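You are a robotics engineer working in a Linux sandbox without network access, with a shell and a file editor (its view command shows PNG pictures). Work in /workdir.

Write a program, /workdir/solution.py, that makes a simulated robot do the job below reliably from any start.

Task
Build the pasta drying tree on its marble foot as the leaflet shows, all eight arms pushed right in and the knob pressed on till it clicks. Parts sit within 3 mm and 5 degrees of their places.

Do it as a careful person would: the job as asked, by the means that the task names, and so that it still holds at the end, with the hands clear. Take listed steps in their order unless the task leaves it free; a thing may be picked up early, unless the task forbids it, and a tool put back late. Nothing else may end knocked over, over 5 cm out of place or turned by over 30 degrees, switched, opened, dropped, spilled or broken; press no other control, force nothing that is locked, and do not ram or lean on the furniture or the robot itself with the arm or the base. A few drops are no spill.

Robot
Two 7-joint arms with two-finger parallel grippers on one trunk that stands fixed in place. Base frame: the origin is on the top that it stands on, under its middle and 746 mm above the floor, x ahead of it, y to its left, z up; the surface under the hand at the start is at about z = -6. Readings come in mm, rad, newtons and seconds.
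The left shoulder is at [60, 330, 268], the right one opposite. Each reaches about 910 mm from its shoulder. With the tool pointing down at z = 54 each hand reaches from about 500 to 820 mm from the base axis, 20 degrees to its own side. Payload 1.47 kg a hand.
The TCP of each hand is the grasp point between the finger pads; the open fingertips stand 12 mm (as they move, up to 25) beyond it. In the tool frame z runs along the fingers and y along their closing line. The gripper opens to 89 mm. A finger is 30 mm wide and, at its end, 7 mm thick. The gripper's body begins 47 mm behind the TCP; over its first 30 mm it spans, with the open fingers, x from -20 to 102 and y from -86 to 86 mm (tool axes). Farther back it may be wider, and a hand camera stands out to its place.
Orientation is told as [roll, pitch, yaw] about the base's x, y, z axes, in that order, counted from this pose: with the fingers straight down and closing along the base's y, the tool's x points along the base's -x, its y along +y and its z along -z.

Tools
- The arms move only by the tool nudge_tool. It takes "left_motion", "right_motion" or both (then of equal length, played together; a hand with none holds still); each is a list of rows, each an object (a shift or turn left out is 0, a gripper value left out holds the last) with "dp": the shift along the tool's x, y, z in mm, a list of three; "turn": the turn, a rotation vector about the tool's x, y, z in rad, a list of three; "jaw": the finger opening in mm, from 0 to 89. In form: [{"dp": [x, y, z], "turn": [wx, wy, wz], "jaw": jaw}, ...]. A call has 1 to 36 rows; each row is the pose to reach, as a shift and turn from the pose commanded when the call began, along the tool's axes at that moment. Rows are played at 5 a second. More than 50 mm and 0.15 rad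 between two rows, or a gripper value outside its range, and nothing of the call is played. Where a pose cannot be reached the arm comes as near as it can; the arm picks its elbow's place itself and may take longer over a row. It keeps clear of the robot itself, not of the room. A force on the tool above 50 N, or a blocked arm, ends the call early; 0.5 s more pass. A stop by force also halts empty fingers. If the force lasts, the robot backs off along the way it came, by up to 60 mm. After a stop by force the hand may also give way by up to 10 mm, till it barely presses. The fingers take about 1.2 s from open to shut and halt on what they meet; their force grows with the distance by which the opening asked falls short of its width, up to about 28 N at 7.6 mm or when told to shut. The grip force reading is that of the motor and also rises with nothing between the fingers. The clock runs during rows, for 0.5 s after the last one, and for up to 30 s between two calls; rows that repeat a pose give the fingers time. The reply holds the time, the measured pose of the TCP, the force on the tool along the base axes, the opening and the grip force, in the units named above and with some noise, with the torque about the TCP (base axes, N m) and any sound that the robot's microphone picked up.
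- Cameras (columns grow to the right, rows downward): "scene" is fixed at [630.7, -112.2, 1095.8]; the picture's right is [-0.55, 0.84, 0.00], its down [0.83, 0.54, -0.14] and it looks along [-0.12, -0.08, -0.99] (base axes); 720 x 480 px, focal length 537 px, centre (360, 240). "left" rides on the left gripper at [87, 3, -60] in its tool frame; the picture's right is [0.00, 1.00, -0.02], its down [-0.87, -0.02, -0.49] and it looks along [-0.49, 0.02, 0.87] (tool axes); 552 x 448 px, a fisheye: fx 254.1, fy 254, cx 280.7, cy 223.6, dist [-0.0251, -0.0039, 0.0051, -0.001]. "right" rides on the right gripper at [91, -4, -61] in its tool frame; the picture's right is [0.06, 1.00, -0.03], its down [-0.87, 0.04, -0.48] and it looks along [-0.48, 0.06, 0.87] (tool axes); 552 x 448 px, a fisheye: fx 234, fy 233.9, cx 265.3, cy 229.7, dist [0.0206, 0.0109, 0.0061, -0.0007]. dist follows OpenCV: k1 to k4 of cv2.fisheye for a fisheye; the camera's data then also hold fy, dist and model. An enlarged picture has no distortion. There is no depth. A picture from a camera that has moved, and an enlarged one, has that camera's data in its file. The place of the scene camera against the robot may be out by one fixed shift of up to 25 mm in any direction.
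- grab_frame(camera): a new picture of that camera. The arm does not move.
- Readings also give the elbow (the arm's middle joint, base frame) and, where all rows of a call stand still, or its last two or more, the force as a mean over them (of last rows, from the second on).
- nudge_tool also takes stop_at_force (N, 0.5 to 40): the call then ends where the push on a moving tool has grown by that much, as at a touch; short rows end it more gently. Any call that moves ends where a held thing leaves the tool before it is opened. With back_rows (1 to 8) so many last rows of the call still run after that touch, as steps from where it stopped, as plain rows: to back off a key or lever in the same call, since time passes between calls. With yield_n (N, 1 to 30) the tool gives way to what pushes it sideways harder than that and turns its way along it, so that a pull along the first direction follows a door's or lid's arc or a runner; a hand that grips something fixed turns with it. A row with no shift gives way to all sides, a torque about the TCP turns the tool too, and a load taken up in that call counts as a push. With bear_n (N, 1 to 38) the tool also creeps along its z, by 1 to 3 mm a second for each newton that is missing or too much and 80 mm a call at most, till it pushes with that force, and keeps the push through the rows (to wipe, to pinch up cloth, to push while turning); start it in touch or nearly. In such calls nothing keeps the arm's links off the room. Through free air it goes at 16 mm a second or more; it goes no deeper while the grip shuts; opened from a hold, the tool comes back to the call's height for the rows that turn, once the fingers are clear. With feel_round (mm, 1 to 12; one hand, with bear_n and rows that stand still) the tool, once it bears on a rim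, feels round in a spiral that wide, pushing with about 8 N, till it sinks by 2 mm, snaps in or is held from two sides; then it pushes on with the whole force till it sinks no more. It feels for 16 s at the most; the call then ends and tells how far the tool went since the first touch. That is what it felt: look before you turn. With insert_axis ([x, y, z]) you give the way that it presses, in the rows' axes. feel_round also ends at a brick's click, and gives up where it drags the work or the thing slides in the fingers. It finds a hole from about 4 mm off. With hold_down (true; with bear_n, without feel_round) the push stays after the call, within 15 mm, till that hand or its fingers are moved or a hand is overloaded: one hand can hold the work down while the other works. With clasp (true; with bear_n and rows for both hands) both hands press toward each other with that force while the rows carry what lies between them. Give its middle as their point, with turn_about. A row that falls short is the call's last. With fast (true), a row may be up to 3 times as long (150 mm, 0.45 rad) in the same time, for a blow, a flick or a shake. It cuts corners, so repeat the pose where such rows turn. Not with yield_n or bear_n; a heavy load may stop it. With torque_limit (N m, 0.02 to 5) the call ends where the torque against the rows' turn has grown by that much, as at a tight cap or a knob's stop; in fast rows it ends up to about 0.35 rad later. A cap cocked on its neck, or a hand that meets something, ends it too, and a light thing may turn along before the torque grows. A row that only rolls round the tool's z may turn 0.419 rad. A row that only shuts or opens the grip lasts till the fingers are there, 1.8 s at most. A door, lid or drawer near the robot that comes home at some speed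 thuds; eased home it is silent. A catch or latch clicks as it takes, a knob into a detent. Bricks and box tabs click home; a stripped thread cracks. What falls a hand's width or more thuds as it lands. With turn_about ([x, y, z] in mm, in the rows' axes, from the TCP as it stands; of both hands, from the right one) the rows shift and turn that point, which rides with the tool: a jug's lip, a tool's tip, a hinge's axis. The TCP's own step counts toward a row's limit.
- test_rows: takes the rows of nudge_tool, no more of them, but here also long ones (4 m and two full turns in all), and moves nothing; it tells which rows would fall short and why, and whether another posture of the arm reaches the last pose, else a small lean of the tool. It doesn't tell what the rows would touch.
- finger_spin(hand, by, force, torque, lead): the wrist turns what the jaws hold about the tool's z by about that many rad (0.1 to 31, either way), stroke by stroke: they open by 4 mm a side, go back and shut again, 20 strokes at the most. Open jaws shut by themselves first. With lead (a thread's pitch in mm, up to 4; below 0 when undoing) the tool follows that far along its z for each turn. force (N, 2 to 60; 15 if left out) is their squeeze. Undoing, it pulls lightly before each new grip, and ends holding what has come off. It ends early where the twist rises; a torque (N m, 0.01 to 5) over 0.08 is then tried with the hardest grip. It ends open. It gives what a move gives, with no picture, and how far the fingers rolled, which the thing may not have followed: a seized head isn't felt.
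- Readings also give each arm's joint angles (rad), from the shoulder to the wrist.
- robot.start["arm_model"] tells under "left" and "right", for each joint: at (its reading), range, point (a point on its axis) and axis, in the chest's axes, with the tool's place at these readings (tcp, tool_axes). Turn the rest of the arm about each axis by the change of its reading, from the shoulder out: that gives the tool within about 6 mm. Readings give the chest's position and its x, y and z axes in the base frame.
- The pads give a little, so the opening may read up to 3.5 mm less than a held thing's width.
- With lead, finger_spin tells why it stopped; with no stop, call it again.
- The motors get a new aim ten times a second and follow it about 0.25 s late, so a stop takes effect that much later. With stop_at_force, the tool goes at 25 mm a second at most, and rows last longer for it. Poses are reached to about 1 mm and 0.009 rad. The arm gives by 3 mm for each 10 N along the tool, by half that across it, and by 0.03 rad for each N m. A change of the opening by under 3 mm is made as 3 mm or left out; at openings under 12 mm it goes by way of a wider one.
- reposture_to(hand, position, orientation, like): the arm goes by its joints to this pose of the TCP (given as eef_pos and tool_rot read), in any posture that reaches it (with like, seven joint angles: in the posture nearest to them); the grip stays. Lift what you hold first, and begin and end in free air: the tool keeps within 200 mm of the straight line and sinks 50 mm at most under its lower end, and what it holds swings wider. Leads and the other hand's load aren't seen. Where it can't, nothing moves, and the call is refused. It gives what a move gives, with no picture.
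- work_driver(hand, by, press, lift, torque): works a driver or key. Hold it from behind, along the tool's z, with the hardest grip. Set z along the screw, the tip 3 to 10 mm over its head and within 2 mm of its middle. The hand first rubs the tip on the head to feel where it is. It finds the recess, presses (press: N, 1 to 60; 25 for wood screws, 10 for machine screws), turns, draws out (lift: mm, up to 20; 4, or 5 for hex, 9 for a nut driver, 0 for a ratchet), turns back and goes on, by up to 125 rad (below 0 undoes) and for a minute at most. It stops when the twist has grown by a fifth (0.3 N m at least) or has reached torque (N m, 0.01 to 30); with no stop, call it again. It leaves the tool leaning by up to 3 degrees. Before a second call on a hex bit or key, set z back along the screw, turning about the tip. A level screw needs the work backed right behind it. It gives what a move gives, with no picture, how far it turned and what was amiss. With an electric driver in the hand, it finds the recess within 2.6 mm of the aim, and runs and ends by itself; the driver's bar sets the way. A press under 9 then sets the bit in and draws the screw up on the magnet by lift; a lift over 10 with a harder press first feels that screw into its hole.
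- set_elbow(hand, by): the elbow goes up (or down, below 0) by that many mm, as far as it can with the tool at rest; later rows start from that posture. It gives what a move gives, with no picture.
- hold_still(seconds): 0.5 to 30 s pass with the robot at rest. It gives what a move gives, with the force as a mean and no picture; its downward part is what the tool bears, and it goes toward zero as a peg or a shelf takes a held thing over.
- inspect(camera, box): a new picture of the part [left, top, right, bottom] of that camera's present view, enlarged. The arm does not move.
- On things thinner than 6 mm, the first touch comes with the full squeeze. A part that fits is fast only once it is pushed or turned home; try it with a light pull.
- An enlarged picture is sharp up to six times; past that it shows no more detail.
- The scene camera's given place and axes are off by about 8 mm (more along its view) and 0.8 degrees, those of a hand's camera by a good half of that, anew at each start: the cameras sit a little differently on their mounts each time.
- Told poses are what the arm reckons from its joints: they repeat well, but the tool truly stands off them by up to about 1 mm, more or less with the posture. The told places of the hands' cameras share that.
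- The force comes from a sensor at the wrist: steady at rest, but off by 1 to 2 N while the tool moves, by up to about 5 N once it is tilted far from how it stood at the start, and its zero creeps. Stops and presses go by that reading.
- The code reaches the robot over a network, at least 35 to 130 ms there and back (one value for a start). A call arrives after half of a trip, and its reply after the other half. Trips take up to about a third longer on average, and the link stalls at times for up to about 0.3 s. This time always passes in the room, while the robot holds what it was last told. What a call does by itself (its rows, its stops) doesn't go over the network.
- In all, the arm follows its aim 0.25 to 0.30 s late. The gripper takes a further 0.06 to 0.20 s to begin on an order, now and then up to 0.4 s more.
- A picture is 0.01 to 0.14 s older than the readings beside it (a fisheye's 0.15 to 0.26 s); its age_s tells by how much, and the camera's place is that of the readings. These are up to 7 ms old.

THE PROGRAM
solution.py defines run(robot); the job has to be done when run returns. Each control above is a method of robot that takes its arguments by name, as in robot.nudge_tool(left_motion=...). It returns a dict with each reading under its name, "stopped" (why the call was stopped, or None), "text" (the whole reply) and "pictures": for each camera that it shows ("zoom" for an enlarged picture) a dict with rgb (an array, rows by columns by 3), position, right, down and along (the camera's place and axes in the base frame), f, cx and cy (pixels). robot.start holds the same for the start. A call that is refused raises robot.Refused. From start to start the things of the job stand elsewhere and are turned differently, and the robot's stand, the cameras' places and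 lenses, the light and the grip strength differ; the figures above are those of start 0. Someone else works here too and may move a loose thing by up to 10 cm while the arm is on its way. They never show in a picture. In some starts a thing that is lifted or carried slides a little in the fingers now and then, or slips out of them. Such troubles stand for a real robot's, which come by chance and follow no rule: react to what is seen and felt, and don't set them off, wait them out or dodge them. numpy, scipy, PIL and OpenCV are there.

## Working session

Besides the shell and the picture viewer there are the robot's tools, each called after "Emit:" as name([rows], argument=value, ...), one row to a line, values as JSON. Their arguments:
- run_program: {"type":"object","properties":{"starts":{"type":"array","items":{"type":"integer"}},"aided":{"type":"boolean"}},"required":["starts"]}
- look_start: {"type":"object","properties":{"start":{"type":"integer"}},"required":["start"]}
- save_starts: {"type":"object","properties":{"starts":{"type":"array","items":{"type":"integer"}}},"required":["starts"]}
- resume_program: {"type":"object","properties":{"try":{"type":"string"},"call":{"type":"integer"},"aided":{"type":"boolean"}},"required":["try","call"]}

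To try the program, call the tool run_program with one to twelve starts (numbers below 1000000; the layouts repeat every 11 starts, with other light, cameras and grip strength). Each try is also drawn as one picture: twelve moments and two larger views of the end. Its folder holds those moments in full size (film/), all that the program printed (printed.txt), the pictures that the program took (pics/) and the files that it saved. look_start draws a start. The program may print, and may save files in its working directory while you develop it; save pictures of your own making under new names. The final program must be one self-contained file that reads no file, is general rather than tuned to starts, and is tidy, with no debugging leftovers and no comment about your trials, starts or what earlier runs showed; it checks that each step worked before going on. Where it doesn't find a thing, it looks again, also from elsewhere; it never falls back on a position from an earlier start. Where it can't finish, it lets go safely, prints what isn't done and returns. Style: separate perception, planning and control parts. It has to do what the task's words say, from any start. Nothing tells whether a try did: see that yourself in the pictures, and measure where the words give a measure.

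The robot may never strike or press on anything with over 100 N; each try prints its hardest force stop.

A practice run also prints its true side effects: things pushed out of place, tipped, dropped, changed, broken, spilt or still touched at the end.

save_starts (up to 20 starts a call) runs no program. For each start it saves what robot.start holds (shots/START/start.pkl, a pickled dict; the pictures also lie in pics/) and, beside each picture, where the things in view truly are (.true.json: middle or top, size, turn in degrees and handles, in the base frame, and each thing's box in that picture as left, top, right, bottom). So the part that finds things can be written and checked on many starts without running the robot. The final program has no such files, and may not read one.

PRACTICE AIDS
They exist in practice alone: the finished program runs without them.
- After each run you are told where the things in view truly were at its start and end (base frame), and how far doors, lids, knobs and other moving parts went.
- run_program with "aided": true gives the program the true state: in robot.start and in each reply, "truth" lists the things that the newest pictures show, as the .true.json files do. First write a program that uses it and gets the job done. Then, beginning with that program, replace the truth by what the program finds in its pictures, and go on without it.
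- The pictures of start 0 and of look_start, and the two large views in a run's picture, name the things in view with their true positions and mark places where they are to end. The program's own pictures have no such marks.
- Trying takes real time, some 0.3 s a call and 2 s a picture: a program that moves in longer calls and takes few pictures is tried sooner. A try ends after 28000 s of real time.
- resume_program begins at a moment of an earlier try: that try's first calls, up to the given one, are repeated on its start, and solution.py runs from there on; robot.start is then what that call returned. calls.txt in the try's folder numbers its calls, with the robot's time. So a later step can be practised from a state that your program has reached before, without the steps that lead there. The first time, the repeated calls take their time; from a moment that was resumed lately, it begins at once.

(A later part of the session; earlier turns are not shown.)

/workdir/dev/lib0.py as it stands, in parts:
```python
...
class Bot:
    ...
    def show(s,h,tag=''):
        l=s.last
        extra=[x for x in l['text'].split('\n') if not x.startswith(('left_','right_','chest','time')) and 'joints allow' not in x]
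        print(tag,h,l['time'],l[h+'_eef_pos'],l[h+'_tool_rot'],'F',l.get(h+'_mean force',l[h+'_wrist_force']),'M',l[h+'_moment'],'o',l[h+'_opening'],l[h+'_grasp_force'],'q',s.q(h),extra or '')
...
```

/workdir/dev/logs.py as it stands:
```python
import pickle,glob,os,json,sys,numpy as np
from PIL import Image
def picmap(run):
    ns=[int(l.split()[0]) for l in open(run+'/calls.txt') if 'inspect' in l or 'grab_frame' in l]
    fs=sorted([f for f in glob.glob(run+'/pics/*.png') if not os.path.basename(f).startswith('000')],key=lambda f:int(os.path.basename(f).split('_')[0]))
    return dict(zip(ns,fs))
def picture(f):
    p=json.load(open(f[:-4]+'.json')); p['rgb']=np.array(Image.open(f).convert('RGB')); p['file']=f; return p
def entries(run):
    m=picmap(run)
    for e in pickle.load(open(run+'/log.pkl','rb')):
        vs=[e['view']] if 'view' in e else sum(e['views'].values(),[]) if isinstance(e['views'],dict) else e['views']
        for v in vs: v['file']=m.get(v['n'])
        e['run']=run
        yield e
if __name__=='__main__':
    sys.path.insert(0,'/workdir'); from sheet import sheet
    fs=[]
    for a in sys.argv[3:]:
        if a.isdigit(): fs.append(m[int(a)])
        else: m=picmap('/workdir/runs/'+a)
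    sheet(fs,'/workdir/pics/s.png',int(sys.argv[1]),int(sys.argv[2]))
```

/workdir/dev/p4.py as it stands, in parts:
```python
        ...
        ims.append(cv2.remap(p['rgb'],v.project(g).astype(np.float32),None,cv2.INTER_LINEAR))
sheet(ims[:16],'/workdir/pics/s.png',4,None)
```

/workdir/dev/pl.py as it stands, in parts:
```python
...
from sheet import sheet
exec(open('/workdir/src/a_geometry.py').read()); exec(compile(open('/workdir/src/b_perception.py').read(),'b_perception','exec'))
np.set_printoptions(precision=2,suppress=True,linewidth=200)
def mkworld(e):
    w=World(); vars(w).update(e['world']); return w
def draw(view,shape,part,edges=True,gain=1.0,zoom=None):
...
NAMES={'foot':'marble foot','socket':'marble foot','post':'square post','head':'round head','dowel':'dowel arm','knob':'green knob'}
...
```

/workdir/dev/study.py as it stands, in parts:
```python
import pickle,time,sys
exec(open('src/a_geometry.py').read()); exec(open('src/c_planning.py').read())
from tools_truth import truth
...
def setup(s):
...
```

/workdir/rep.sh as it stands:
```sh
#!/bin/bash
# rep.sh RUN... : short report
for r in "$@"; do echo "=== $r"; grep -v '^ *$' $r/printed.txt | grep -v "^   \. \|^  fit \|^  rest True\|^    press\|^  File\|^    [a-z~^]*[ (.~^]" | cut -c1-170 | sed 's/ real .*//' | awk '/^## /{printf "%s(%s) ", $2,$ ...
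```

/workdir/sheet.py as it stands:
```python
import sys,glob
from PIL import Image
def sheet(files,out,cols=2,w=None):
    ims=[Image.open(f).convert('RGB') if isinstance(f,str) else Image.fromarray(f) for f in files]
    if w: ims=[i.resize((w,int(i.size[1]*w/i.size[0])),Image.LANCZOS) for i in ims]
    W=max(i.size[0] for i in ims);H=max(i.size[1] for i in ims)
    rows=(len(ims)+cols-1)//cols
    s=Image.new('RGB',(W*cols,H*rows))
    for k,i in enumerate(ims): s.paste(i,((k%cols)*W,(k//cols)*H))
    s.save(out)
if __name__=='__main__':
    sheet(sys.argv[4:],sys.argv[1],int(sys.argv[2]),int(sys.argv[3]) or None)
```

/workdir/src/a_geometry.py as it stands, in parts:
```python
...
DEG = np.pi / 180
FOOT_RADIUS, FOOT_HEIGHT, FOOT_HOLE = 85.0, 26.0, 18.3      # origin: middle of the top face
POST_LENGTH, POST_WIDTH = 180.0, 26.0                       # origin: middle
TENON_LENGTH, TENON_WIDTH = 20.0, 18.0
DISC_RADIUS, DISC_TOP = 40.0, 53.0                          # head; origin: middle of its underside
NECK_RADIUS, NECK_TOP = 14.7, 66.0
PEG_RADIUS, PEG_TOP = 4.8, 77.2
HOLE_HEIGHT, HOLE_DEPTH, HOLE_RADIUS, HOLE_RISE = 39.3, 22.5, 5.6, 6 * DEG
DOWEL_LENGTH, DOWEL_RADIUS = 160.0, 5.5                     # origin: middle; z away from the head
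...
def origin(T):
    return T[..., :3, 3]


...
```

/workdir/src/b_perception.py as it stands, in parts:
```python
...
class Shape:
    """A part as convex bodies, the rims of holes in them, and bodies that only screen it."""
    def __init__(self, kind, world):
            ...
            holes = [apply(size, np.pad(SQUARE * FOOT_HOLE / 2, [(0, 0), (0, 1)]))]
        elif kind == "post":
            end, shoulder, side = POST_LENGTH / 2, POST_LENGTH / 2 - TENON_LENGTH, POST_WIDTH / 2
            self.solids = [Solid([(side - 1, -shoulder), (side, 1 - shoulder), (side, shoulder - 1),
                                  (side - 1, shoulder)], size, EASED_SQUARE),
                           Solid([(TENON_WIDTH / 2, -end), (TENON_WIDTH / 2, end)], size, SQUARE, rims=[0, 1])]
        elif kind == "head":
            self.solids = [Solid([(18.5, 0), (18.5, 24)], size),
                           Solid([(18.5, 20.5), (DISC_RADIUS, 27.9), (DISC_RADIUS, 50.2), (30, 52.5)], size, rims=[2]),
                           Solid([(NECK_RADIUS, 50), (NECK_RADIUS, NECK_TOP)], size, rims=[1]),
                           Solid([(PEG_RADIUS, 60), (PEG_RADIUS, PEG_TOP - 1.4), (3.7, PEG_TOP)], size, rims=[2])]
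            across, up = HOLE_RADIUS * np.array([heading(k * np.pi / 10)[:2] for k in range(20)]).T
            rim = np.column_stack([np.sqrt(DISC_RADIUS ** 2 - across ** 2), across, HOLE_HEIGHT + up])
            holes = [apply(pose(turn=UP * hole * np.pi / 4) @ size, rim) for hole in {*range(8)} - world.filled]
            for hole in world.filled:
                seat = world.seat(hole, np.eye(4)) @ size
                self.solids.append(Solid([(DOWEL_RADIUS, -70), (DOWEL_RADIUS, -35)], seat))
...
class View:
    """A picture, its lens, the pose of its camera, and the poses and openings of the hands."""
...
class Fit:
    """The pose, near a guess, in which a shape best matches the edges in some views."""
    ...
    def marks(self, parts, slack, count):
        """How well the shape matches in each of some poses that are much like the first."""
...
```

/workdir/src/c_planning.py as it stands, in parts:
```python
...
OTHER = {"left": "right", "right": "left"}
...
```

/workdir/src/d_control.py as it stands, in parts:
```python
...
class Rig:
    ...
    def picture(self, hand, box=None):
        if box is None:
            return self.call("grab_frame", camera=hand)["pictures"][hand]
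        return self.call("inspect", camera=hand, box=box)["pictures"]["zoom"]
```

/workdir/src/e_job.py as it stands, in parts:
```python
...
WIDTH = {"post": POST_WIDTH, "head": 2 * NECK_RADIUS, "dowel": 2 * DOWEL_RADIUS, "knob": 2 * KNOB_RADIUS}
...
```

Emit:
run_program(starts=[0,1,3,6], aided=true)

```text
start 0: the program ran to its end; ended at 197 s after 141 calls; force stops 0; side effects: none; picture: runs/027_start0/film.png
truly, at the start (base frame, mm): marble foot middle [251.0, -212.0, 6.0], turned 47.0 degrees; square post middle [446.0, -97.0, 6.0], turned -110.0 degrees; round head middle [377.0, -333.0, 31.0], turned 96.0 degrees; dowel arm middle [644.0, -260.0, 11.0], turned -110.0 degrees; dowel arm middle [606.0, -247.0, 11.0], turned -110.0 degrees; dowel arm middle [568.0, -233.0, 11.0], turned -110.0 degrees; dowel arm middle [541.0, -230.0, 11.0], turned -110.0 degrees; dowel arm middle [304.0, -15.0, 11.0], turned -125.0 degrees; dowel arm middle [271.0, 8.0, 11.0], turned -125.0 degrees; dowel arm middle [238.0, 31.0, 11.0], turned -125.0 degrees; dowel arm middle [205.0, 55.0, 11.0], turned -125.0 degrees; green knob middle [125.0, -48.0, 8.0], turned -172.0 degrees; dowel rest middle [255.0, 20.0, 2.0], turned 145.0 degrees; leaflet middle [333.0, -643.0, 129.0], turned 135.0 degrees; dowel rest middle [587.0, -240.0, 2.0], turned 160.0 degrees
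truly, at the end (base frame, mm): marble foot middle [298.0, -204.0, 6.0], turned 47.0 degrees; square post middle [298.0, -204.0, 86.0], turned -133.0 degrees; round head middle [298.0, -204.0, 190.0], turned 137.0 degrees; dowel arm middle [644.0, -260.0, 11.0], turned -110.0 degrees; dowel arm middle [606.0, -247.0, 11.0], turned -110.0 degrees; dowel arm middle [568.0, -233.0, 11.0], turned -110.0 degrees; dowel arm middle [541.0, -230.0, 11.0], turned -110.0 degrees; dowel arm middle [304.0, -15.0, 11.0], turned -125.0 degrees; dowel arm middle [271.0, 8.0, 11.0], turned -125.0 degrees; dowel arm middle [238.0, 31.0, 11.0], turned -125.0 degrees; dowel arm middle [205.0, 55.0, 11.0], turned -125.0 degrees; green knob middle [125.0, -48.0, 8.0], turned -172.0 degrees; dowel rest middle [255.0, 20.0, 2.0], turned 145.0 degrees; dowel rest middle [587.0, -240.0, 2.0], turned 160.0 degrees
g as "]
   . 138 set_head nud r 193.0 [ 299.4 -202.7  235.2] F [-0.1  0.3  3.6] M [0.07, 0.04, -0.01] o 28.4  
   . 139 let_go nud r 195.3 [ 299.4 -202.7  235.2] F [-0.1 -0.1 -0.2] M [0.04, -0.03, 0.0] o 49.6  
   . 140 let_go nud r 197.0 [ 298.9 -203.3  287.2] F [-0.1 -0.1 -0.1] M [0.02, 0.0, -0.01] o 49.6  
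  fit see_head head n [141] mark 0.72 at [ 299.5 -202.9  156.6] moved [1.5 0.7 4.1] [ 0.2 -0.1  0.1] err [1.4 1.1 3.3] yaw -0.3 tilt 0.2/0
                                                                                                                                                                                                                                                                                                                                                                                                                                                                                                                                                                                                                                                                                                                                                                                                                                                                                                                                                                                                                                                                                                                                                                                                                                                                                                                                                                                                                                                                                                                                                                                                                                                                                                                                                                                                                                                                                                                                                                                                                                                                                
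## end call 141 t 197.0 real 267 cpu 16 filled 0

start 1: the program ran to its end; ended at 209 s after 150 calls; force stops 0; side effects: none; picture: runs/027_start1/film.png
truly, at the start (base frame, mm): marble foot middle [394.0, -92.0, 4.0], turned -12.0 degrees; square post middle [498.0, 45.0, 4.0], turned 29.0 degrees; round head middle [555.0, -356.0, 28.0], turned 164.0 degrees; dowel arm middle [758.0, -275.0, 5.0], turned -145.0 degrees; dowel arm middle [736.0, -242.0, 8.0], turned -145.0 degrees; dowel arm middle [713.0, -209.0, 8.0], turned -145.0 degrees; dowel arm middle [690.0, -176.0, 5.0], turned -145.0 degrees; dowel arm middle [237.0, 22.0, 8.0], turned -127.0 degrees; dowel arm middle [198.0, 47.0, 8.0], turned -120.0 degrees; dowel arm middle [163.0, 67.0, 8.0], turned -120.0 degrees; dowel arm middle [127.0, 87.0, 8.0], turned -120.0 degrees; green knob middle [289.0, -32.0, 5.0], turned 138.0 degrees; dowel rest middle [180.0, 57.0, 0.0], turned 150.0 degrees; leaflet middle [449.0, -616.0, 123.0], turned 140.0 degrees
truly, at the end (base frame, mm): marble foot middle [394.0, -92.0, 4.0], turned -12.0 degrees; square post middle [394.0, -92.0, 83.0], turned -102.0 degrees; round head middle [394.0, -92.0, 188.0], turned -102.0 degrees; dowel arm middle [758.0, -275.0, 5.0], turned -145.0 degrees; dowel arm middle [736.0, -242.0, 8.0], turned -145.0 degrees; dowel arm middle [713.0, -209.0, 8.0], turned -145.0 degrees; dowel arm middle [690.0, -176.0, 5.0], turned -145.0 degrees; dowel arm middle [237.0, 22.0, 8.0], turned -127.0 degrees; dowel arm middle [198.0, 47.0, 8.0], turned -120.0 degrees; dowel arm middle [163.0, 67.0, 8.0], turned -120.0 degrees; dowel arm middle [127.0, 87.0, 8.0], turned -120.0 degrees; green knob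 middle [289.0, -32.0, 5.0], turned 138.0 degrees; dowel rest middle [180.0, 57.0, 0.0], turned 150.0 degrees
as far along as "]
   . 147 set_head nud r 205.5 [394.4 -91.5 231.8] F [-1.4  0.3  5.2] M [-0.08, 0.11, 0.0] o 28.4  
   . 148 let_go nud r 207.5 [394.3 -91.5 231.8] F [-0.2  0.2  0.2] M [-0.04, -0.05, 0.0] o 49.6  
   . 149 let_go nud r 209.2 [394.4 -92.2 283.7] F [-0.2  0.1  0.2] M [-0.03, -0.06, 0.0] o 49.6  
  fit see_head head n [150] mark 0.84 at [394.3 -90.5 154.8] moved [0.1 1.9 3.9] [ 0.1  0.2 -0.1] err [0.3 1.3 3.7] yaw -0.4 tilt 0.3/0
                                                                                                                                                                                                                                                                                                                                                                                                                                                                                                                                                                                                                                                                                                                                                                                                                                                                                                                                                                                                                                                                                                                                                                                                                                                                                                                                                                                                                                                                                                                                                                                                                                                                                                                                                                                                                                                                                                                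                                                                                                                                                                
## end call 150 t 209.2 real 283 cpu 17 filled 0

start 3: the program ran to its end; ended at 234 s after 175 calls; force stops 0; side effects: none; picture: runs/027_start3/film.png
truly, at the start (base frame, mm): marble foot middle [165.0, 62.0, 4.0], turned 83.0 degrees; square post middle [379.0, 41.0, 4.0], turned -169.0 degrees; round head middle [48.0, -147.0, 31.0], turned 154.0 degrees; dowel arm middle [274.0, -226.0, 9.0], turned -165.0 degrees; dowel arm middle [258.0, -185.0, 9.0], turned -165.0 degrees; dowel arm middle [247.0, -143.0, 9.0], turned -165.0 degrees; dowel arm middle [235.0, -101.0, 9.0], turned -165.0 degrees; dowel arm middle [295.0, 334.0, 9.0], turned -148.0 degrees; dowel arm middle [273.0, 372.0, 9.0], turned -148.0 degrees; dowel arm middle [250.0, 409.0, 9.0], turned -148.0 degrees; dowel arm middle [227.0, 446.0, 9.0], turned -148.0 degrees; green knob middle [-41.0, 201.0, 6.0], turned 27.0 degrees; dowel rest middle [261.0, 390.0, 0.0], turned 122.0 degrees; dowel rest middle [252.0, -164.0, 0.0], turned 105.0 degrees
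truly, at the end (base frame, mm): marble foot middle [194.0, 68.0, 4.0], turned 67.0 degrees; square post middle [194.0, 68.0, 90.0], turned 157.0 degrees; round head middle [193.0, 68.0, 203.0], turned 67.0 degrees; dowel arm middle [274.0, -226.0, 9.0], turned -165.0 degrees; dowel arm middle [258.0, -185.0, 9.0], turned -165.0 degrees; dowel arm middle [247.0, -143.0, 9.0], turned -165.0 degrees; dowel arm middle [235.0, -101.0, 9.0], turned -165.0 degrees; dowel arm middle [295.0, 334.0, 9.0], turned -148.0 degrees; dowel arm middle [273.0, 372.0, 9.0], turned -148.0 degrees; dowel arm middle [250.0, 409.0, 9.0], turned -148.0 degrees; dowel arm middle [227.0, 446.0, 9.0], turned -148.0 degrees; green knob middle [-41.0, 201.0, 6.0], turned 27.0 degrees; dowel rest middle [252.0, -164.0, 0.0], turned 105.0 degrees
along as t"]
   . 172 set_head nud l 230.6 [198.1  60.3 249.2] F [ 0.3 -0.8  4.8] M [0.08, 0.02, -0.02] o 30.4  
   . 173 let_go nud l 232.6 [198.2  60.2 249.2] F [ 0.1 -0.7  0.7] M [0.06, -0.01, -0.02] o 49.9  
   . 174 let_go nud l 234.2 [197.1  61.1 301.6] F [ 0.1 -0.4  0.7] M [0.02, 0.0, -0.02] o 49.9  
  fit see_head head n [175] mark 0.85 at [194.9  65.8 164.9] moved [ 1.  -1.5  3.4] [-0.1 -0.1  0. ] err [ 1.8 -2.1  1.6] yaw 0.3 tilt 0.2/0
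                                                                                                                                                                                                                                                                                                                                                                                                                                                                                                                                                                                                                                                                                                                                                                                                                                                                                                                                                                                                                                                                                                                                                                                                                                                                                                                                                                                                                                                                                                                                                                                                                                                                                                                                                                                                                                                                                                                                                                                                                                                                                
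## end call 175 t 234.2 real 319 cpu 21 filled 0

start 6: the program ran to its end; ended at 181 s after 135 calls; force stops 0; side effects: none; picture: runs/027_start6/film.png
truly, at the start (base frame, mm): marble foot middle [417.0, -119.0, 5.0], turned 138.0 degrees; square post middle [525.0, 19.0, 5.0], turned 55.0 degrees; round head middle [462.0, -355.0, 31.0], turned 33.0 degrees; dowel arm middle [683.0, -231.0, 9.0], turned -118.0 degrees; dowel arm middle [646.0, -211.0, 9.0], turned -118.0 degrees; dowel arm middle [608.0, -191.0, 9.0], turned -118.0 degrees; dowel arm middle [571.0, -171.0, 9.0], turned -118.0 degrees; dowel arm middle [274.0, 6.0, 9.0], turned -167.0 degrees; dowel arm middle [265.0, 47.0, 9.0], turned -167.0 degrees; dowel arm middle [255.0, 88.0, 9.0], turned -167.0 degrees; dowel arm middle [245.0, 130.0, 9.0], turned -167.0 degrees; green knob middle [172.0, -132.0, 6.0], turned 43.0 degrees; dowel rest middle [627.0, -201.0, 0.0], turned 152.0 degrees; dowel rest middle [260.0, 68.0, 0.0], turned 103.0 degrees; leaflet middle [298.0, -510.0, 115.0], turned 138.0 degrees
truly, at the end (base frame, mm): marble foot middle [417.0, -119.0, 5.0], turned 138.0 degrees; square post middle [417.0, -119.0, 89.0], turned -131.0 degrees; round head middle [416.0, -119.0, 199.0], turned 49.0 degrees; dowel arm middle [683.0, -231.0, 9.0], turned -118.0 degrees; dowel arm middle [646.0, -211.0, 9.0], turned -118.0 degrees; dowel arm middle [608.0, -191.0, 9.0], turned -118.0 degrees; dowel arm middle [571.0, -171.0, 9.0], turned -118.0 degrees; dowel arm middle [274.0, 6.0, 9.0], turned -167.0 degrees; dowel arm middle [265.0, 47.0, 9.0], turned -167.0 degrees; dowel arm middle [255.0, 88.0, 9.0], turned -167.0 degrees; dowel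 arm middle [245.0, 130.0, 9.0], turned -167.0 degrees; green knob middle [172.0, -132.0, 6.0], turned 43.0 degrees; dowel rest middle [627.0, -201.0, 0.0], turned 152.0 degrees; dowel rest middle [260.0, 68.0, 0.0], turned 103.0 degrees
along as "]
   . 132 set_head nud r 177.3 [ 417.9 -118.6  242.9] F [ 0.4 -0.2  4.3] M [-0.03, -0.05, 0.01] o 29.5  
   . 133 let_go nud r 179.6 [ 417.8 -118.6  242.9] F [-0.2 -0.2 -0.1] M [0.01, -0.01, 0.01] o 50.0  
   . 134 let_go nud r 181.2 [ 416.2 -118.7  294.8] F [-0.3 -0.3 -0.1] M [0.0, 0.01, 0.0] o 50.0  
  fit see_head head n [135] mark 0.79 at [ 418.3 -118.5  162.9] moved [1.6 0.3 4.3] [-0. -0. -0.] err [2.2 0.6 2.8] yaw 0.1 tilt 0.2/0
                                                                                                                                                                                                                                                                                                                                                                                                                                                                                                                                                                                                                                                                                                                                                                                                                                                                                                                                                                                                                                                                                                                                                                                                                                                                                                                                                                                                                                                                                                                                                                                                                                                                                                                                                                                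                                                                                                                                                                                                                                                                                                
## end call 135 t 181.2 real 245 cpu 15 filled 0
```

```bash
cd /workdir && ./rep.sh runs/027_*; grep -h "^  fit\|^calib" runs/027_start0/printed.txt | cut -c1-190
```

```text
=== runs/027_start0
raising_the_hands(0) finding_the_foot(6) 
   calib 10 of 10 foot [ 251.4 -211.9   19.5] table -5.3 D 162.0 [([251.0, -212.0, 6.0], [-6.0, 19.0], 163.0)] rms [0.4 0.6 0.3 0.8 1.1 1.8]
finding_the_parts(58) the_post(86) the_head(111) end(141) 
=== runs/027_start1
raising_the_hands(0) finding_the_foot(6) 
   calib 10 of 10 foot [394.2 -92.1  16.5] table -8.4 D 162.9 [([394.0, -92.0, 4.0], [-9.0, 16.0], 163.0)] rms [0.2 0.4 0.3 0.9 0.9 0.8]
finding_the_parts(60) the_post(81) the_head(122) end(150) 
=== runs/027_start3
raising_the_hands(0) finding_the_foot(6) 
   calib 10 of 10 foot [165.4  61.4  17. ] table -9.9 D 175.6 [([165.0, 62.0, 4.0], [-9.0, 18.0], 176.0)] rms [0.4 0.6 0.5 0.9 0.6 0.8]
finding_the_parts(52) the_post(106) the_head(141) end(175) 
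=== runs/027_start6
raising_the_hands(0) finding_the_foot(7) 
   calib 10 of 10 foot [ 416.9 -119.    18.1] table -8.1 D 171.4 [([417.0, -119.0, 5.0], [-8.0, 18.0], 172.0)] rms [0.3 0.4 0.3 0.6 0.9 0.9]
finding_the_parts(59) the_post(78) the_head(111) end(135) 
  fit collect foot n [11] mark 0.03 at [-168.3  142.9   13.9] moved [  4.2 -22.1  -6.1] [ 0.1  0.  -4.5] err [-419.3  354.9   -5.1] yaw 38.5 tilt 0.1/0
  fit collect foot n [12] mark 0.01 at [699.  428.7  44.7] moved [ 6.5  3.7 24.7] [ 0.  -0.1 44.9] err [448.  640.8  25.7] yaw -2.1 tilt 0.1/0
  fit collect foot n [13] mark 0.01 at [710.7 605.1   8.3] moved [  5.7 -17.4 -11.7] [-0.  -0.  -2.2] err [459.7 817.1 -10.7] yaw 40.8 tilt 0.0/0
  fit collect foot n [20] mark 0.81 at [ 241.1 -211.     5.8] moved [ -1.4   4.  -14.2] [ 0.4  0.9 47.3] err [-10.1   1.  -13.2] yaw 0.4 tilt 1.0/0
  fit   colour 0.74 True
  fit calibrate foot n [24] mark 0.89 at [ 250.9 -204.9    9.1] moved [  9.8   6.  -10.9] [0.9 0.1 0.4] err [-0.3  7.2 -9.9] yaw 0.8 tilt 0.9/0
  fit calibrate foot n [28] mark 0.87 at [ 256.3 -209.7   19.5] moved [15.1  1.3 -0.5] [-0.6 -0.3  1.8] err [5.4 2.3 0.5] yaw 2.2 tilt 0.7/0
  fit calibrate foot n [31] mark 0.87 at [ 248.  -208.8   19. ] moved [ 6.8  2.2 -1. ] [ 0.9  0.6 -1.2] err [-3.3  3.2  0. ] yaw -0.8 tilt 1.1/0
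  fit calibrate foot n [34] mark 0.93 at [ 246.1 -212.5    7.9] moved [  5.   -1.5 -12.1] [ 0.4  0.7 -0. ] err [ -5.   -0.5 -11.1] yaw 0.3 tilt 0.8/0
  fit calibrate foot n [37] mark 0.88 at [ 247.5 -214.2   19.6] moved [ 6.4 -3.2 -0.4] [ 0.6  0.6 -0.8] err [-3.7 -2.2  0.6] yaw -0.5 tilt 0.9/0
  fit calibrate foot n [44] mark 0.91 at [ 253.4 -205.4    9.3] moved [ 12.3   5.6 -10.7] [ 0.5  0.3 -0.2] err [ 2.3  6.6 -9.7] yaw 0.1 tilt 0.6/0
  fit calibrate foot n [47] mark 0.91 at [ 251.5 -207.    16.2] moved [10.3  3.9 -3.8] [-0.2  0.2 -1.3] err [ 0.5  4.9 -2.8] yaw -1.0 tilt 0.3/0
  fit calibrate foot n [51] mark 0.89 at [ 255. -214.    8.] moved [ 13.9  -3.  -12. ] [-0.  -0.1 -0. ] err [  4.  -2. -11.] yaw 0.3 tilt 0.1/0
  fit calibrate foot n [55] mark 0.85 at [ 256.5 -214.1   16.2] moved [15.4 -3.2 -3.8] [0.3 0.2 0.8] err [ 5.4 -2.1 -2.8] yaw 1.1 tilt 0.3/0
  fit calibrate foot n [58] mark 0.88 at [ 249.4 -217.2   18. ] moved [ 8.3 -6.2 -2. ] [ 0.   0.3 -1.1] err [-1.6 -5.2 -1. ] yaw -0.8 tilt 0.3/0
calib 10 of 10 foot [ 251.4 -211.9   19.5] table -5.3 D 162.0 [([251.0, -212.0, 6.0], [-6.0, 19.0], 163.0)] rms [0.4 0.6 0.3 0.8 1.1 1.8]
  fit  mounts [ 0.9 -2.7  5.8  0.4 -0.2  0.2  0.   0.   0.1 -5.6  0.3  7.2 -0.2 -0.  -0.  -0.  -0.  -0.1]
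  fit collect post n [63] mark 0.58 at [447.3 -96.6   6.4] moved [-2.7 -4.1 -0.7] [ 2.  -0.5  0. ] err [1.3 0.4 0.4] yaw -0.0 tilt 89.5/90
  fit   colour 0.75 True
  fit collect knob n [64] mark 0.49 at [126.7 -46.4  -5.6] moved [-0.8 -6.4 -0.4] [-0.  -0.1 -0.8] err [1.6 1.6 0.2] yaw 167.8 tilt 0.1/0
  fit collect dowel n [65] mark 0.75 at [305.6 -19.8   3.7] moved [ 0.6 -4.8 -4.4] [-0.3  1.2  2.4] err [ 1.6 -4.8 -7.3] yaw -0.6 tilt 91.2/0
  fit   colour 0.69 True
  fit collect dowel n [66] mark 0.79 at [272.    3.9   4. ] moved [-0.5 -6.1 -4.1] [-0.5  1.3  0.5] err [ 1.  -4.1 -7. ] yaw -0.5 tilt 91.3/0
  fit   colour 0.47 True
  fit collect dowel n [67] mark 0.83 at [238.3  26.5   2.9] moved [ 0.8 -6.  -5.2] [-0.7  1.4 -1.4] err [ 0.3 -4.5 -8.1] yaw -0.3 tilt 91.4/0
  fit   colour 0.62 True
  fit collect dowel n [68] mark 0.85 at [205.2  51.5   5. ] moved [ 0.2 -3.5 -3.1] [-0.9  0.8 -0.2] err [ 0.2 -3.5 -6. ] yaw -0.1 tilt 90.8/0
  fit   colour 0.63 True
  fit collect dowel n [69] mark 0.33 at [442.1 -83.2   2.7] moved [ 4.6  9.3 -5.4] [-2.3 -3.   0. ] err [138.1 -68.2  -8.3] yaw -76.7 tilt 87.0/0
  fit collect dowel n [70] mark 0.60 at [ 607.6 -246.7   10.7] moved [ 0.1 -1.7  2.6] [-1.1  0.1  0.3] err [ 1.6  0.3 -0.3] yaw 0.1 tilt 90.1/0
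  fit   colour 0.79 True
  fit collect dowel n [71] mark 0.64 at [ 645.6 -260.3   10.7] moved [ 0.6 -0.3  2.6] [-1.1  0.1 -0. ] err [ 1.6 -0.3 -0.3] yaw 0.1 tilt 90.1/0
  fit   colour 0.82 True
  fit collect dowel n [72] mark 0.74 at [ 543.5 -230.3    9.9] moved [ 1.  -2.8  1.8] [-0.8  0.2  0.1] err [ 2.5 -0.3 -1.1] yaw -0.2 tilt 90.2/0
  fit   colour 0.82 True
  fit collect dowel n [73] mark 0.00 at [-67.8   6.4   8.1] moved [-17.8 -16.1  -0. ] [ 0. -0. -0.] err [-272.8  -48.6   -2.9] yaw -13.0 tilt 90.0/0
  fit collect dowel n [74] mark 0.60 at [ 570.1 -233.8    9.9] moved [ 2.6 -1.3  1.8] [2.  0.2 0.1] err [ 2.1 -0.8 -1.1] yaw -0.0 tilt 90.2/0
  fit   colour 0.79 True
  fit collect head n [81] mark 0.56 at [ 378.6 -329.7    3. ] moved [-6.4 12.8  8.2] [-0.1 -0.1  6.6] err [1.6 3.3 8.7] yaw 0.6 tilt 0.1/0
  fit   colour 0.25 True
  fit collect knob n [82] mark 0.66 at [123.5 -50.8  -5.6] moved [-6.5 -3.3 -0.4] [-0.   0.  -3.3] err [-1.5 -2.7  0.2] yaw 59.9 tilt 0.0/0
  fit   colour 0.04 False
  fit collect knob n [86] mark 0.65 at [125.  -49.3  -5.3] moved [-7.5  3.2 -0. ] [-0.2  0.   1.8] err [ 0.  -1.2  0.6] yaw 86.3 tilt 0.2/0
  fit   colour 0.56 True
  fit locate post n [91, 93] mark 0.85 at [445.2 -96.6   5.9] moved [-2.1 -0.1 -0.5] [-0.8  0.6 -0.5] err [-0.8  0.4 -0.1] yaw 0.7 tilt 90.2/90
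  fit   colour 0.70 True
  fit set_post foot n [103] mark 0.96 at [ 250.9 -211.    19.9] moved [-0.5  0.9  0.4] [ 0.1 -0.1  0.3] err [-0.1  1.   1.5] yaw 0.4 tilt 0.2/0
  fit check_hold post n [104] mark 0.83 at [ 251.2 -212.2  146.1] moved [-0.4 -0.1  0.1] [-0.3 -0.3  0.1] err [-0.8 -0.2  1.1] yaw 0.3 tilt 0.3/0
  fit locate head n [117, 119] mark 0.38 at [ 379.8 -332.3   -0.6] moved [ 1.2 -2.6 -3.6] [-0.1 -0.2 -0.2] err [2.7 0.8 5.1] yaw 0.4 tilt 0.2/0
  fit   colour 0.23 True
  fit set_head post n [128] mark 0.87 at [ 298.3 -203.7   85.9] moved [-0.4 -0.1 -0.7] [-0.3 -0.1 -0.4] err [ 0.3  0.3 -0.1] yaw -0.3 tilt 0.3/0
  fit check_hold head n [129] mark 0.69 at [ 248.  -200.3  210.2] moved [-1.   0.2  3. ] [-0.6 -0.3  0. ] err [1.8 0.1 1.9] yaw 0.2 tilt 0.7/1
  fit check_hold head n [134] mark 0.68 at [ 298.1 -203.8  186.8] moved [ 0.  0. -0.] [ 0.  0. -0.] err [2.  0.2 2.5] yaw -0.4 tilt 0.2/0
  fit see_head head n [141] mark 0.72 at [ 299.5 -202.9  156.6] moved [1.5 0.7 4.1] [ 0.2 -0.1  0.1] err [1.4 1.1 3.3] yaw -0.3 tilt 0.2/0
```

```bash
cd /workdir && cat >> dev/pl.py <<'E'
def views(e): return [View(picture(v['file']),v['camera'],v['hands']) for v in e['views']]
def entry(run,n,f='fit',k=0): return [e for e in entries('/workdir/runs/'+run) if e['f']==f and n in [v['n'] for v in e['views']]][k]
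E
cat > dev/show.py <<'E'
# show.py COLS WIDTH [refit] RUN n n RUN n : overlays of logged fits
from pl import *
fs=[]; refit='refit' in sys.argv
for a in sys.argv[3:]:
    if a=='refit': continue
    if '_' in a: run=a; continue
    n,_,k=a.partition(':'); e=entry(run,int(n),k=int(k or 0)); w=mkworld(e); sh=Shape(e['kind'],w); vs=views(e); part=e['part']
    if refit:
        f=Fit(sh,e['guess'],vs,e['spread']); part=f.part; print(run,n,'%.2f -> %.2f'%(e['mark'],f.mark),origin(part)-origin(e['part']))
    v=vs[[v['n'] for v in e['views']].index(int(n))]
    fn='/tmp/o%d.png'%len(fs); Image.fromarray(draw(v,sh,part,gain=1.3)).save(fn); fs.append(fn)
sheet(fs,'/workdir/pics/s.png',int(sys.argv[1]),int(sys.argv[2]))
E
export OMP_NUM_THREADS=1 OPENBLAS_NUM_THREADS=1; cd dev && python3 show.py 2 800 027_start0 117 119 141 81; cat p2.py
```

```text
from pl import *
kind=sys.argv[1]
def build(P,w):
    sh=Shape(kind,w); size=np.diag([w.scale]*3+[1]); g=P.get
    if kind=='head':
        sh.solids=[Solid([(18.5, 0), (18.5, 24)], size),Solid([(18.5,20.5),(40,g('zl')),(40,g('zu')),(g('r3'),g('z3')),(15,g('z4'))],size,rims=[2]),
          Solid([(g('rn'),50),(g('rn'),66)],size,rims=[1]),Solid([(g('rp'),63),(g('rp'),g('zq')),(g('rq'),g('zp'))],size,rims=[2])]
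        sh.solids+=[Solid([(g('rd'),-10),(g('rd'),138)],size@pose(turn=UP*h*np.pi/4)@pose([40,0,g('zd')],Y*(np.pi/2-g('rise')*DEG))) for h in w.filled]
        a,u=np.array([heading(k*np.pi/10)[:2] for k in range(20)]).T; a=a*g('rh'); u=u*g('rv')
        rim=np.column_stack([np.sqrt(1600-a**2),a,g('zh')+u])
        sh.holes=[np.stack([r,np.roll(r,1,0)],1) for r in [apply(pose(turn=UP*h*np.pi/4)@size,rim) for h in range(8) if h not in w.filled]]
    if kind=='knob': sh.solids=[Solid([(g('r0'),0),(14,g('z0')),(14,g('z1')),(g('r2'),g('z2')),(g('r3'),g('z3'))],size)]
    if kind=='dowel': sh.solids=[Solid([(g('r0'),-80),(g('r'),-80+g('c')),(g('r'),80-g('c')),(g('r0'),80)],size,rims=[0,3])]
    if kind=='foot':
        sh.solids=[Solid([(85,-g('h')),(85,-g('b')),(85-g('c'),0)],size)]; r=apply(size,np.pad(SQUARE*g('w'),[(0,0),(0,1)])); sh.holes=[np.stack([r,np.roll(r,1,0)],1)]
    if kind=='post':
        e=1-g('e')/13; E=np.array([(1,e),(e,1),(-e,1),(-1,e),(-1,-e),(-e,-1),(e,-1),(1,-e)]); s,z,c=g('s'),g('z'),g('c')
        sh.solids=[Solid([(s-c,-z),(s,c-z),(s,z-c),(s-c,z)],size,E),Solid([(g('t')-g('tc'),-90),(g('t'),-90+g('tz')),(g('t'),90-g('tz')),(g('t')-g('tc'),90)],size,SQUARE,rims=[1,2])]
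    return sh
P={'head':dict(zl=27.8,zu=50.25,r3=30,z3=52.5,z4=55,rn=14.7,rp=4.7,zq=75,rq=3.5,zp=77.2,rd=5.4,zd=39.5,rise=6,rh=5.5,rv=5.65,zh=39.4),'knob':dict(r0=11.5,z0=3.5,z1=19.5,r2=7,z2=28.3,r3=5.5,z3=29),
 'dowel':dict(r0=4.2,r=5.5,c=1.5),'foot':dict(h=24,b=3,c=3,w=9.3),'post':dict(e=1.3,s=13,z=70,c=1.3,t=9,tc=1,tz=1)}[kind]
data=[]
for run in sys.argv[2:]:
  for e in entries('/workdir/runs/'+run):
    w=mkworld(e)
    if e['f']=='calibrate' and kind=='foot':
        for v in sum(e['views'].values(),[]):
            t=[t for t in v['truth'] or [] if t['name']=='marble foot']
            if not t: continue
            t=t[0]; w.scale=t['size'][0]/170; g=pose(np.array(t['centre'])+UP*13,UP*t['yaw']*DEG); vw=View(picture(v['file']),v['camera'],[(v['tool'],89)])
            data.append((w,Fit(build(P,w),g,[vw],(7,7,7,2,2,2))))
    if e['f']!='fit' or e['kind']!=kind: continue
    for v in oldviews(e):
        if kind=='knob': v.fingers=[]
        if kind=='head' and len(w.filled)>2: continue
        f=Fit(build(P,w),e['guess'],[v],(6,6,6,1.,1.,3)); data.append((w,f))
print([round(f.match(f.part),2) for w,f in data])
data=[d for d in data if d[1].match(d[1].part)>.45][:24]
def score(P,commit=False,slack=.7):
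    t=0
    for w,f in data:
        f.shape=build(P,w); p=f.part
        for _ in range(2 if commit else 1):
            (pts,pix,ac),=f.pairs(p,slack*1.3)
            r=least_squares(lambda c:np.r_[c*.3,((f.views[0].project(apply(nudged(f.guess,c*f.spread),pts))-pix)*ac).sum(1)],f.change(p)/f.spread,method='lm',max_nfev=3); p=nudged(f.guess,r.x*f.spread)
        t+=f.marks(p[None],slack,1400)[0]
        if commit: f.part=p
    return t/len(data)
for step,slack in((1,1.5),(.6,1),(.4,.7),(.25,.5),(.15,.4),(.1,.35),(.05,.35)):
    b=score(P,True,slack)
    for k in P:
        for d in(step,-step):
            moved=False
            while True:
                Q=dict(P); Q[k]+=d; s=score(Q,False,slack) if Q[k]>0.01 else 0
                if s>b+1e-4: P=Q; b=max(s,score(P,True,slack)); moved=True
                else: break
            if moved: break
    print(round(b,3),{k:round(v,2) for k,v in P.items()},flush=True)
sheet([draw(f.views[0],build(P,w),f.part,gain=1.5) for w,f in data[::max(1,len(data)//6)][:6]],f'/workdir/pics/s_{kind}.png',3,640)
```

View /workdir/pics/s.png

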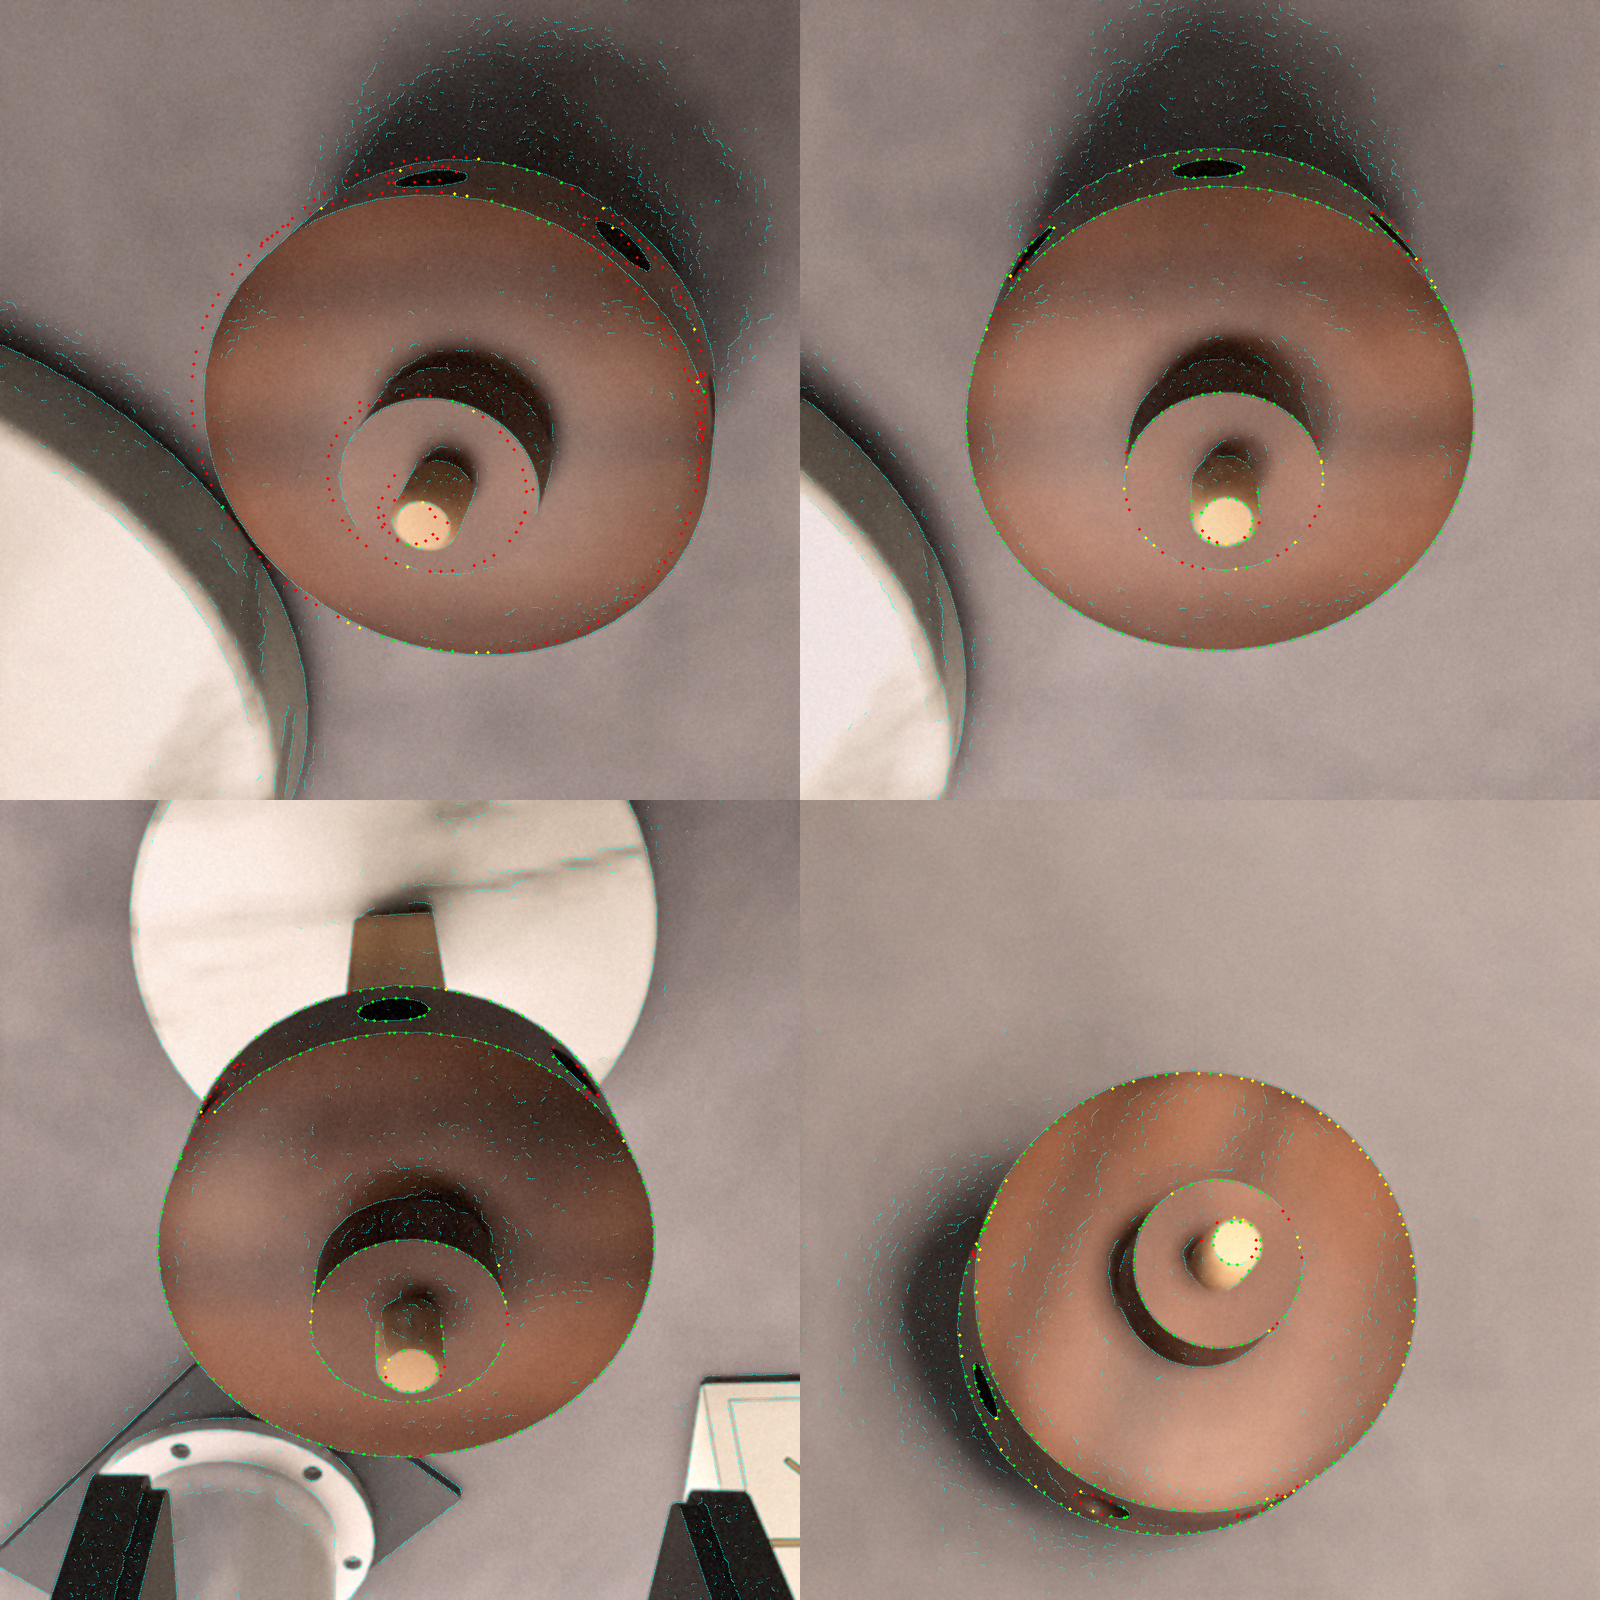

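```bash
cd /workdir && cat > dev/p6.py <<'E'
from pl import *
kind=sys.argv[1]; who=sys.argv[2]
for run in sys.argv[3:]:
  es=list(entries('/workdir/runs/'+run))
  ts=[t for e in es for v in e['views'] for t in v['truth'] or []]
  st=(np.mean([t['size'][0] for t in ts if t['name']=='marble foot'])+np.mean([t['size'][2] for t in ts if t['name']=='square post'])+np.mean([t['size'][0] for t in ts if t['name']=='dowel arm']))/510
  for e in es:
    if e['f']!='fit' or e['kind']!=kind or e['who']!=who: continue
    w=mkworld(e); vs=views(e); s0=w.scale; res=[]
    for k in np.arange(.98,1.061,.005):
        w.scale=s0*k; f=Fit(Shape(kind,w),e['part'],vs,(4,4,4,.3,.3,3)); res.append((f.marks(f.part[None],.3,400)[0],k,f.part))
    m,k,p=max(res,key=lambda r:r[0]); t=[t for v in e['views'] for t in v['truth'] or [] if t['name']==NAMES[kind]]
    print(run,'est/true scale %.4f'%(s0/st),'best k %.3f mark %.2f'%(k,m),origin(p),'table %.1f'%w.table,t and (t[0]['centre'],t[0]['foot_top_z']),np.round([r[0] for r in res],2))
E
export OMP_NUM_THREADS=1 OPENBLAS_NUM_THREADS=1; cd dev; python3 p6.py head locate 027_start{0,1,3,6}; python3 p6.py post locate 027_start{0,1,3,6}
```

```text
027_start0 est/true scale 0.9960 best k 1.035 mark 0.60 [ 376.71 -332.58   -8.59] table -5.3 ([377.0, -333.0, 31.0], [-6.0, 68.0]) [0.39 0.4  0.41 0.29 0.29 0.34 0.36 0.4  0.44 0.51 0.58 0.6  0.55 0.48 0.41 0.37 0.37]
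027_start1 est/true scale 0.9974 best k 1.025 mark 0.81 [ 555.37 -357.17   -9.28] table -8.4 ([555.0, -356.0, 28.0], [-9.0, 66.0]) [0.45 0.29 0.31 0.34 0.39 0.46 0.5  0.61 0.74 0.81 0.8  0.71 0.58 0.47 0.39 0.33 0.31]
027_start3 est/true scale 0.9959 best k 1.025 mark 0.81 [  48.43 -147.21  -11.33] table -9.9 ([48.0, -147.0, 31.0], [-9.0, 71.0]) [0.32 0.32 0.36 0.38 0.44 0.49 0.59 0.7  0.79 0.81 0.77 0.66 0.55 0.46 0.4  0.37 0.32]
027_start3 est/true scale 0.9959 best k 1.020 mark 0.77 [  48.75 -146.57  -10.47] table -9.9 ([48.0, -147.0, 31.0], [-9.0, 71.0]) [0.34 0.37 0.4  0.43 0.49 0.57 0.65 0.73 0.77 0.73 0.64 0.54 0.46 0.41 0.38 0.36 0.34]
027_start6 est/true scale 0.9967 best k 1.020 mark 0.81 [ 462.8  -354.87   -8.19] table -8.1 ([462.0, -355.0, 31.0], [-8.0, 70.0]) [0.32 0.34 0.34 0.38 0.44 0.55 0.69 0.78 0.81 0.77 0.65 0.52 0.42 0.37 0.33 0.31 0.3 ]
027_start0 est/true scale 0.9960 best k 1.005 mark 0.84 [445.54 -96.62   5.41] table -5.3 ([446.0, -97.0, 6.0], [-6.0, 19.0]) [0.69 0.73 0.77 0.82 0.84 0.84 0.83 0.78 0.74 0.7  0.66 0.62 0.56 0.5  0.44 0.38 0.32]
027_start1 est/true scale 0.9974 best k 1.000 mark 0.85 [499.13  44.62   3.14] table -8.4 ([498.0, 45.0, 4.0], [-9.0, 16.0]) [0.77 0.8  0.82 0.85 0.85 0.85 0.81 0.76 0.71 0.66 0.61 0.55 0.48 0.41 0.35 0.29 0.27]
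027_start3 est/true scale 0.9959 best k 0.990 mark 0.82 [378.22  40.04   3.  ] table -9.9 ([379.0, 41.0, 4.0], [-9.0, 18.0]) [0.8  0.82 0.82 0.81 0.78 0.75 0.71 0.67 0.63 0.57 0.52 0.48 0.42 0.37 0.33 0.34 0.36]
027_start6 est/true scale 0.9967 best k 1.000 mark 0.87 [524.43  19.47   4.4 ] table -8.1 ([525.0, 19.0, 5.0], [-8.0, 18.0]) [0.77 0.8  0.84 0.86 0.87 0.86 0.82 0.75 0.7  0.66 0.6  0.54 0.48 0.41 0.35 0.31 0.35]
```

```bash
cd /workdir && python3 - <<'E'
import re
def sub(f,a,b,n=1):
    s=open(f).read(); assert s.count(a)>=1,(f,a); open(f,'w').write(s.replace(a,b))
g='src/a_geometry.py'
sub(g,"FOOT_RADIUS, FOOT_HEIGHT, FOOT_HOLE = 85.0, 26.0, 18.3","FOOT_RADIUS, FOOT_HEIGHT, FOOT_HOLE = 84.7, 26.0, 18.3")
sub(g,"DISC_RADIUS, DISC_TOP = 40.0, 53.0","DISC_RADIUS, DISC_TOP = 40.8, 53.0")
sub(g,"NECK_RADIUS, NECK_TOP = 14.7, 66.0","NECK_RADIUS, NECK_TOP = 15.0, 66.2")
sub(g,"PEG_RADIUS, PEG_TOP = 4.8, 77.2","PEG_RADIUS, PEG_TOP = 4.9, 77.6")
sub(g,"= 39.3, 22.5, 5.6, 6 * DEG","= 39.1, 23.3, 5.7, 6 * DEG")
p='src/b_perception.py'
sub(p,"(DISC_RADIUS, 27.9), (DISC_RADIUS, 50.2), (30, 52.5)","(DISC_RADIUS, 27.4), (DISC_RADIUS, 50.1), (30.6, 52.5)")
E
cat > dev/ed.py <<'E'
F=dict(a='/workdir/src/a_geometry.py',b='/workdir/src/b_perception.py',c='/workdir/src/c_planning.py',d='/workdir/src/d_control.py',e='/workdir/src/e_job.py')
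def sub(f,a,b):
    f=F.get(f,f); s=open(f).read(); assert s.count(a)==1,(f,s.count(a),a); open(f,'w').write(s.replace(a,b))
def between(f,a,z,b):
    f=F.get(f,f); s=open(f).read(); assert s.count(a)==1,(f,s.count(a),a); i=s.index(a); j=s.index(z,i+len(a)) if z else len(s); open(f,'w').write(s[:i]+b+s[j:])
E
export OMP_NUM_THREADS=1 OPENBLAS_NUM_THREADS=1; (PYTHONPATH=. python3 dev/study3.py 0 3 > /tmp/a.txt 2>&1 & PYTHONPATH=. python3 dev/study3.py 4 8 7 > /tmp/b.txt 2>&1; wait); cat /tmp/a.txt /tmp/b.txt; PYTHONPATH=. python3 -c "
exec(open('dev/study.py').read().split('if __name__')[0])
st,w,pl=setup(3)
for h in OTHER: a=pl.arms[h]; print(a.low,a.high,a.sense,pl.rest[h])"
```

```text
Traceback (most recent call last):
  File "/workdir/dev/study3.py", line 1, in <module>
    exec(open('dev/study.py').read().split("if __name__")[0])
    ~~~~^^^^^^^^^^^^^^^^^^^^^^^^^^^^^^^^^^^^^^^^^^^^^^^^^^^^^
  File "<string>", line 2, in <module>
  File "<string>", line 10, in <module>
ModuleNotFoundError: No module named 'cv2'
Traceback (most recent call last):
  File "/workdir/dev/study3.py", line 1, in <module>
    exec(open('dev/study.py').read().split("if __name__")[0])
    ~~~~^^^^^^^^^^^^^^^^^^^^^^^^^^^^^^^^^^^^^^^^^^^^^^^^^^^^^
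  File "<string>", line 2, in <module>
  File "<string>", line 10, in <module>
ModuleNotFoundError: No module named 'cv2'Traceback (most recent call last):
  File "<string>", line 2, in <module>
    exec(open('dev/study.py').read().split('if __name__')[0])
    ~~~~^^^^^^^^^^^^^^^^^^^^^^^^^^^^^^^^^^^^^^^^^^^^^^^^^^^^^
  File "<string>", line 2, in <module>
    exec(open('dev/study.py').read().split('if __name__')[0])
    ^^^^^^^^^^^^^^^^^^^^^^^^^^^^^^^^^^^^^^
  File "<string>", line 10, in <module>
ModuleNotFoundError: No module named 'cv2'
```

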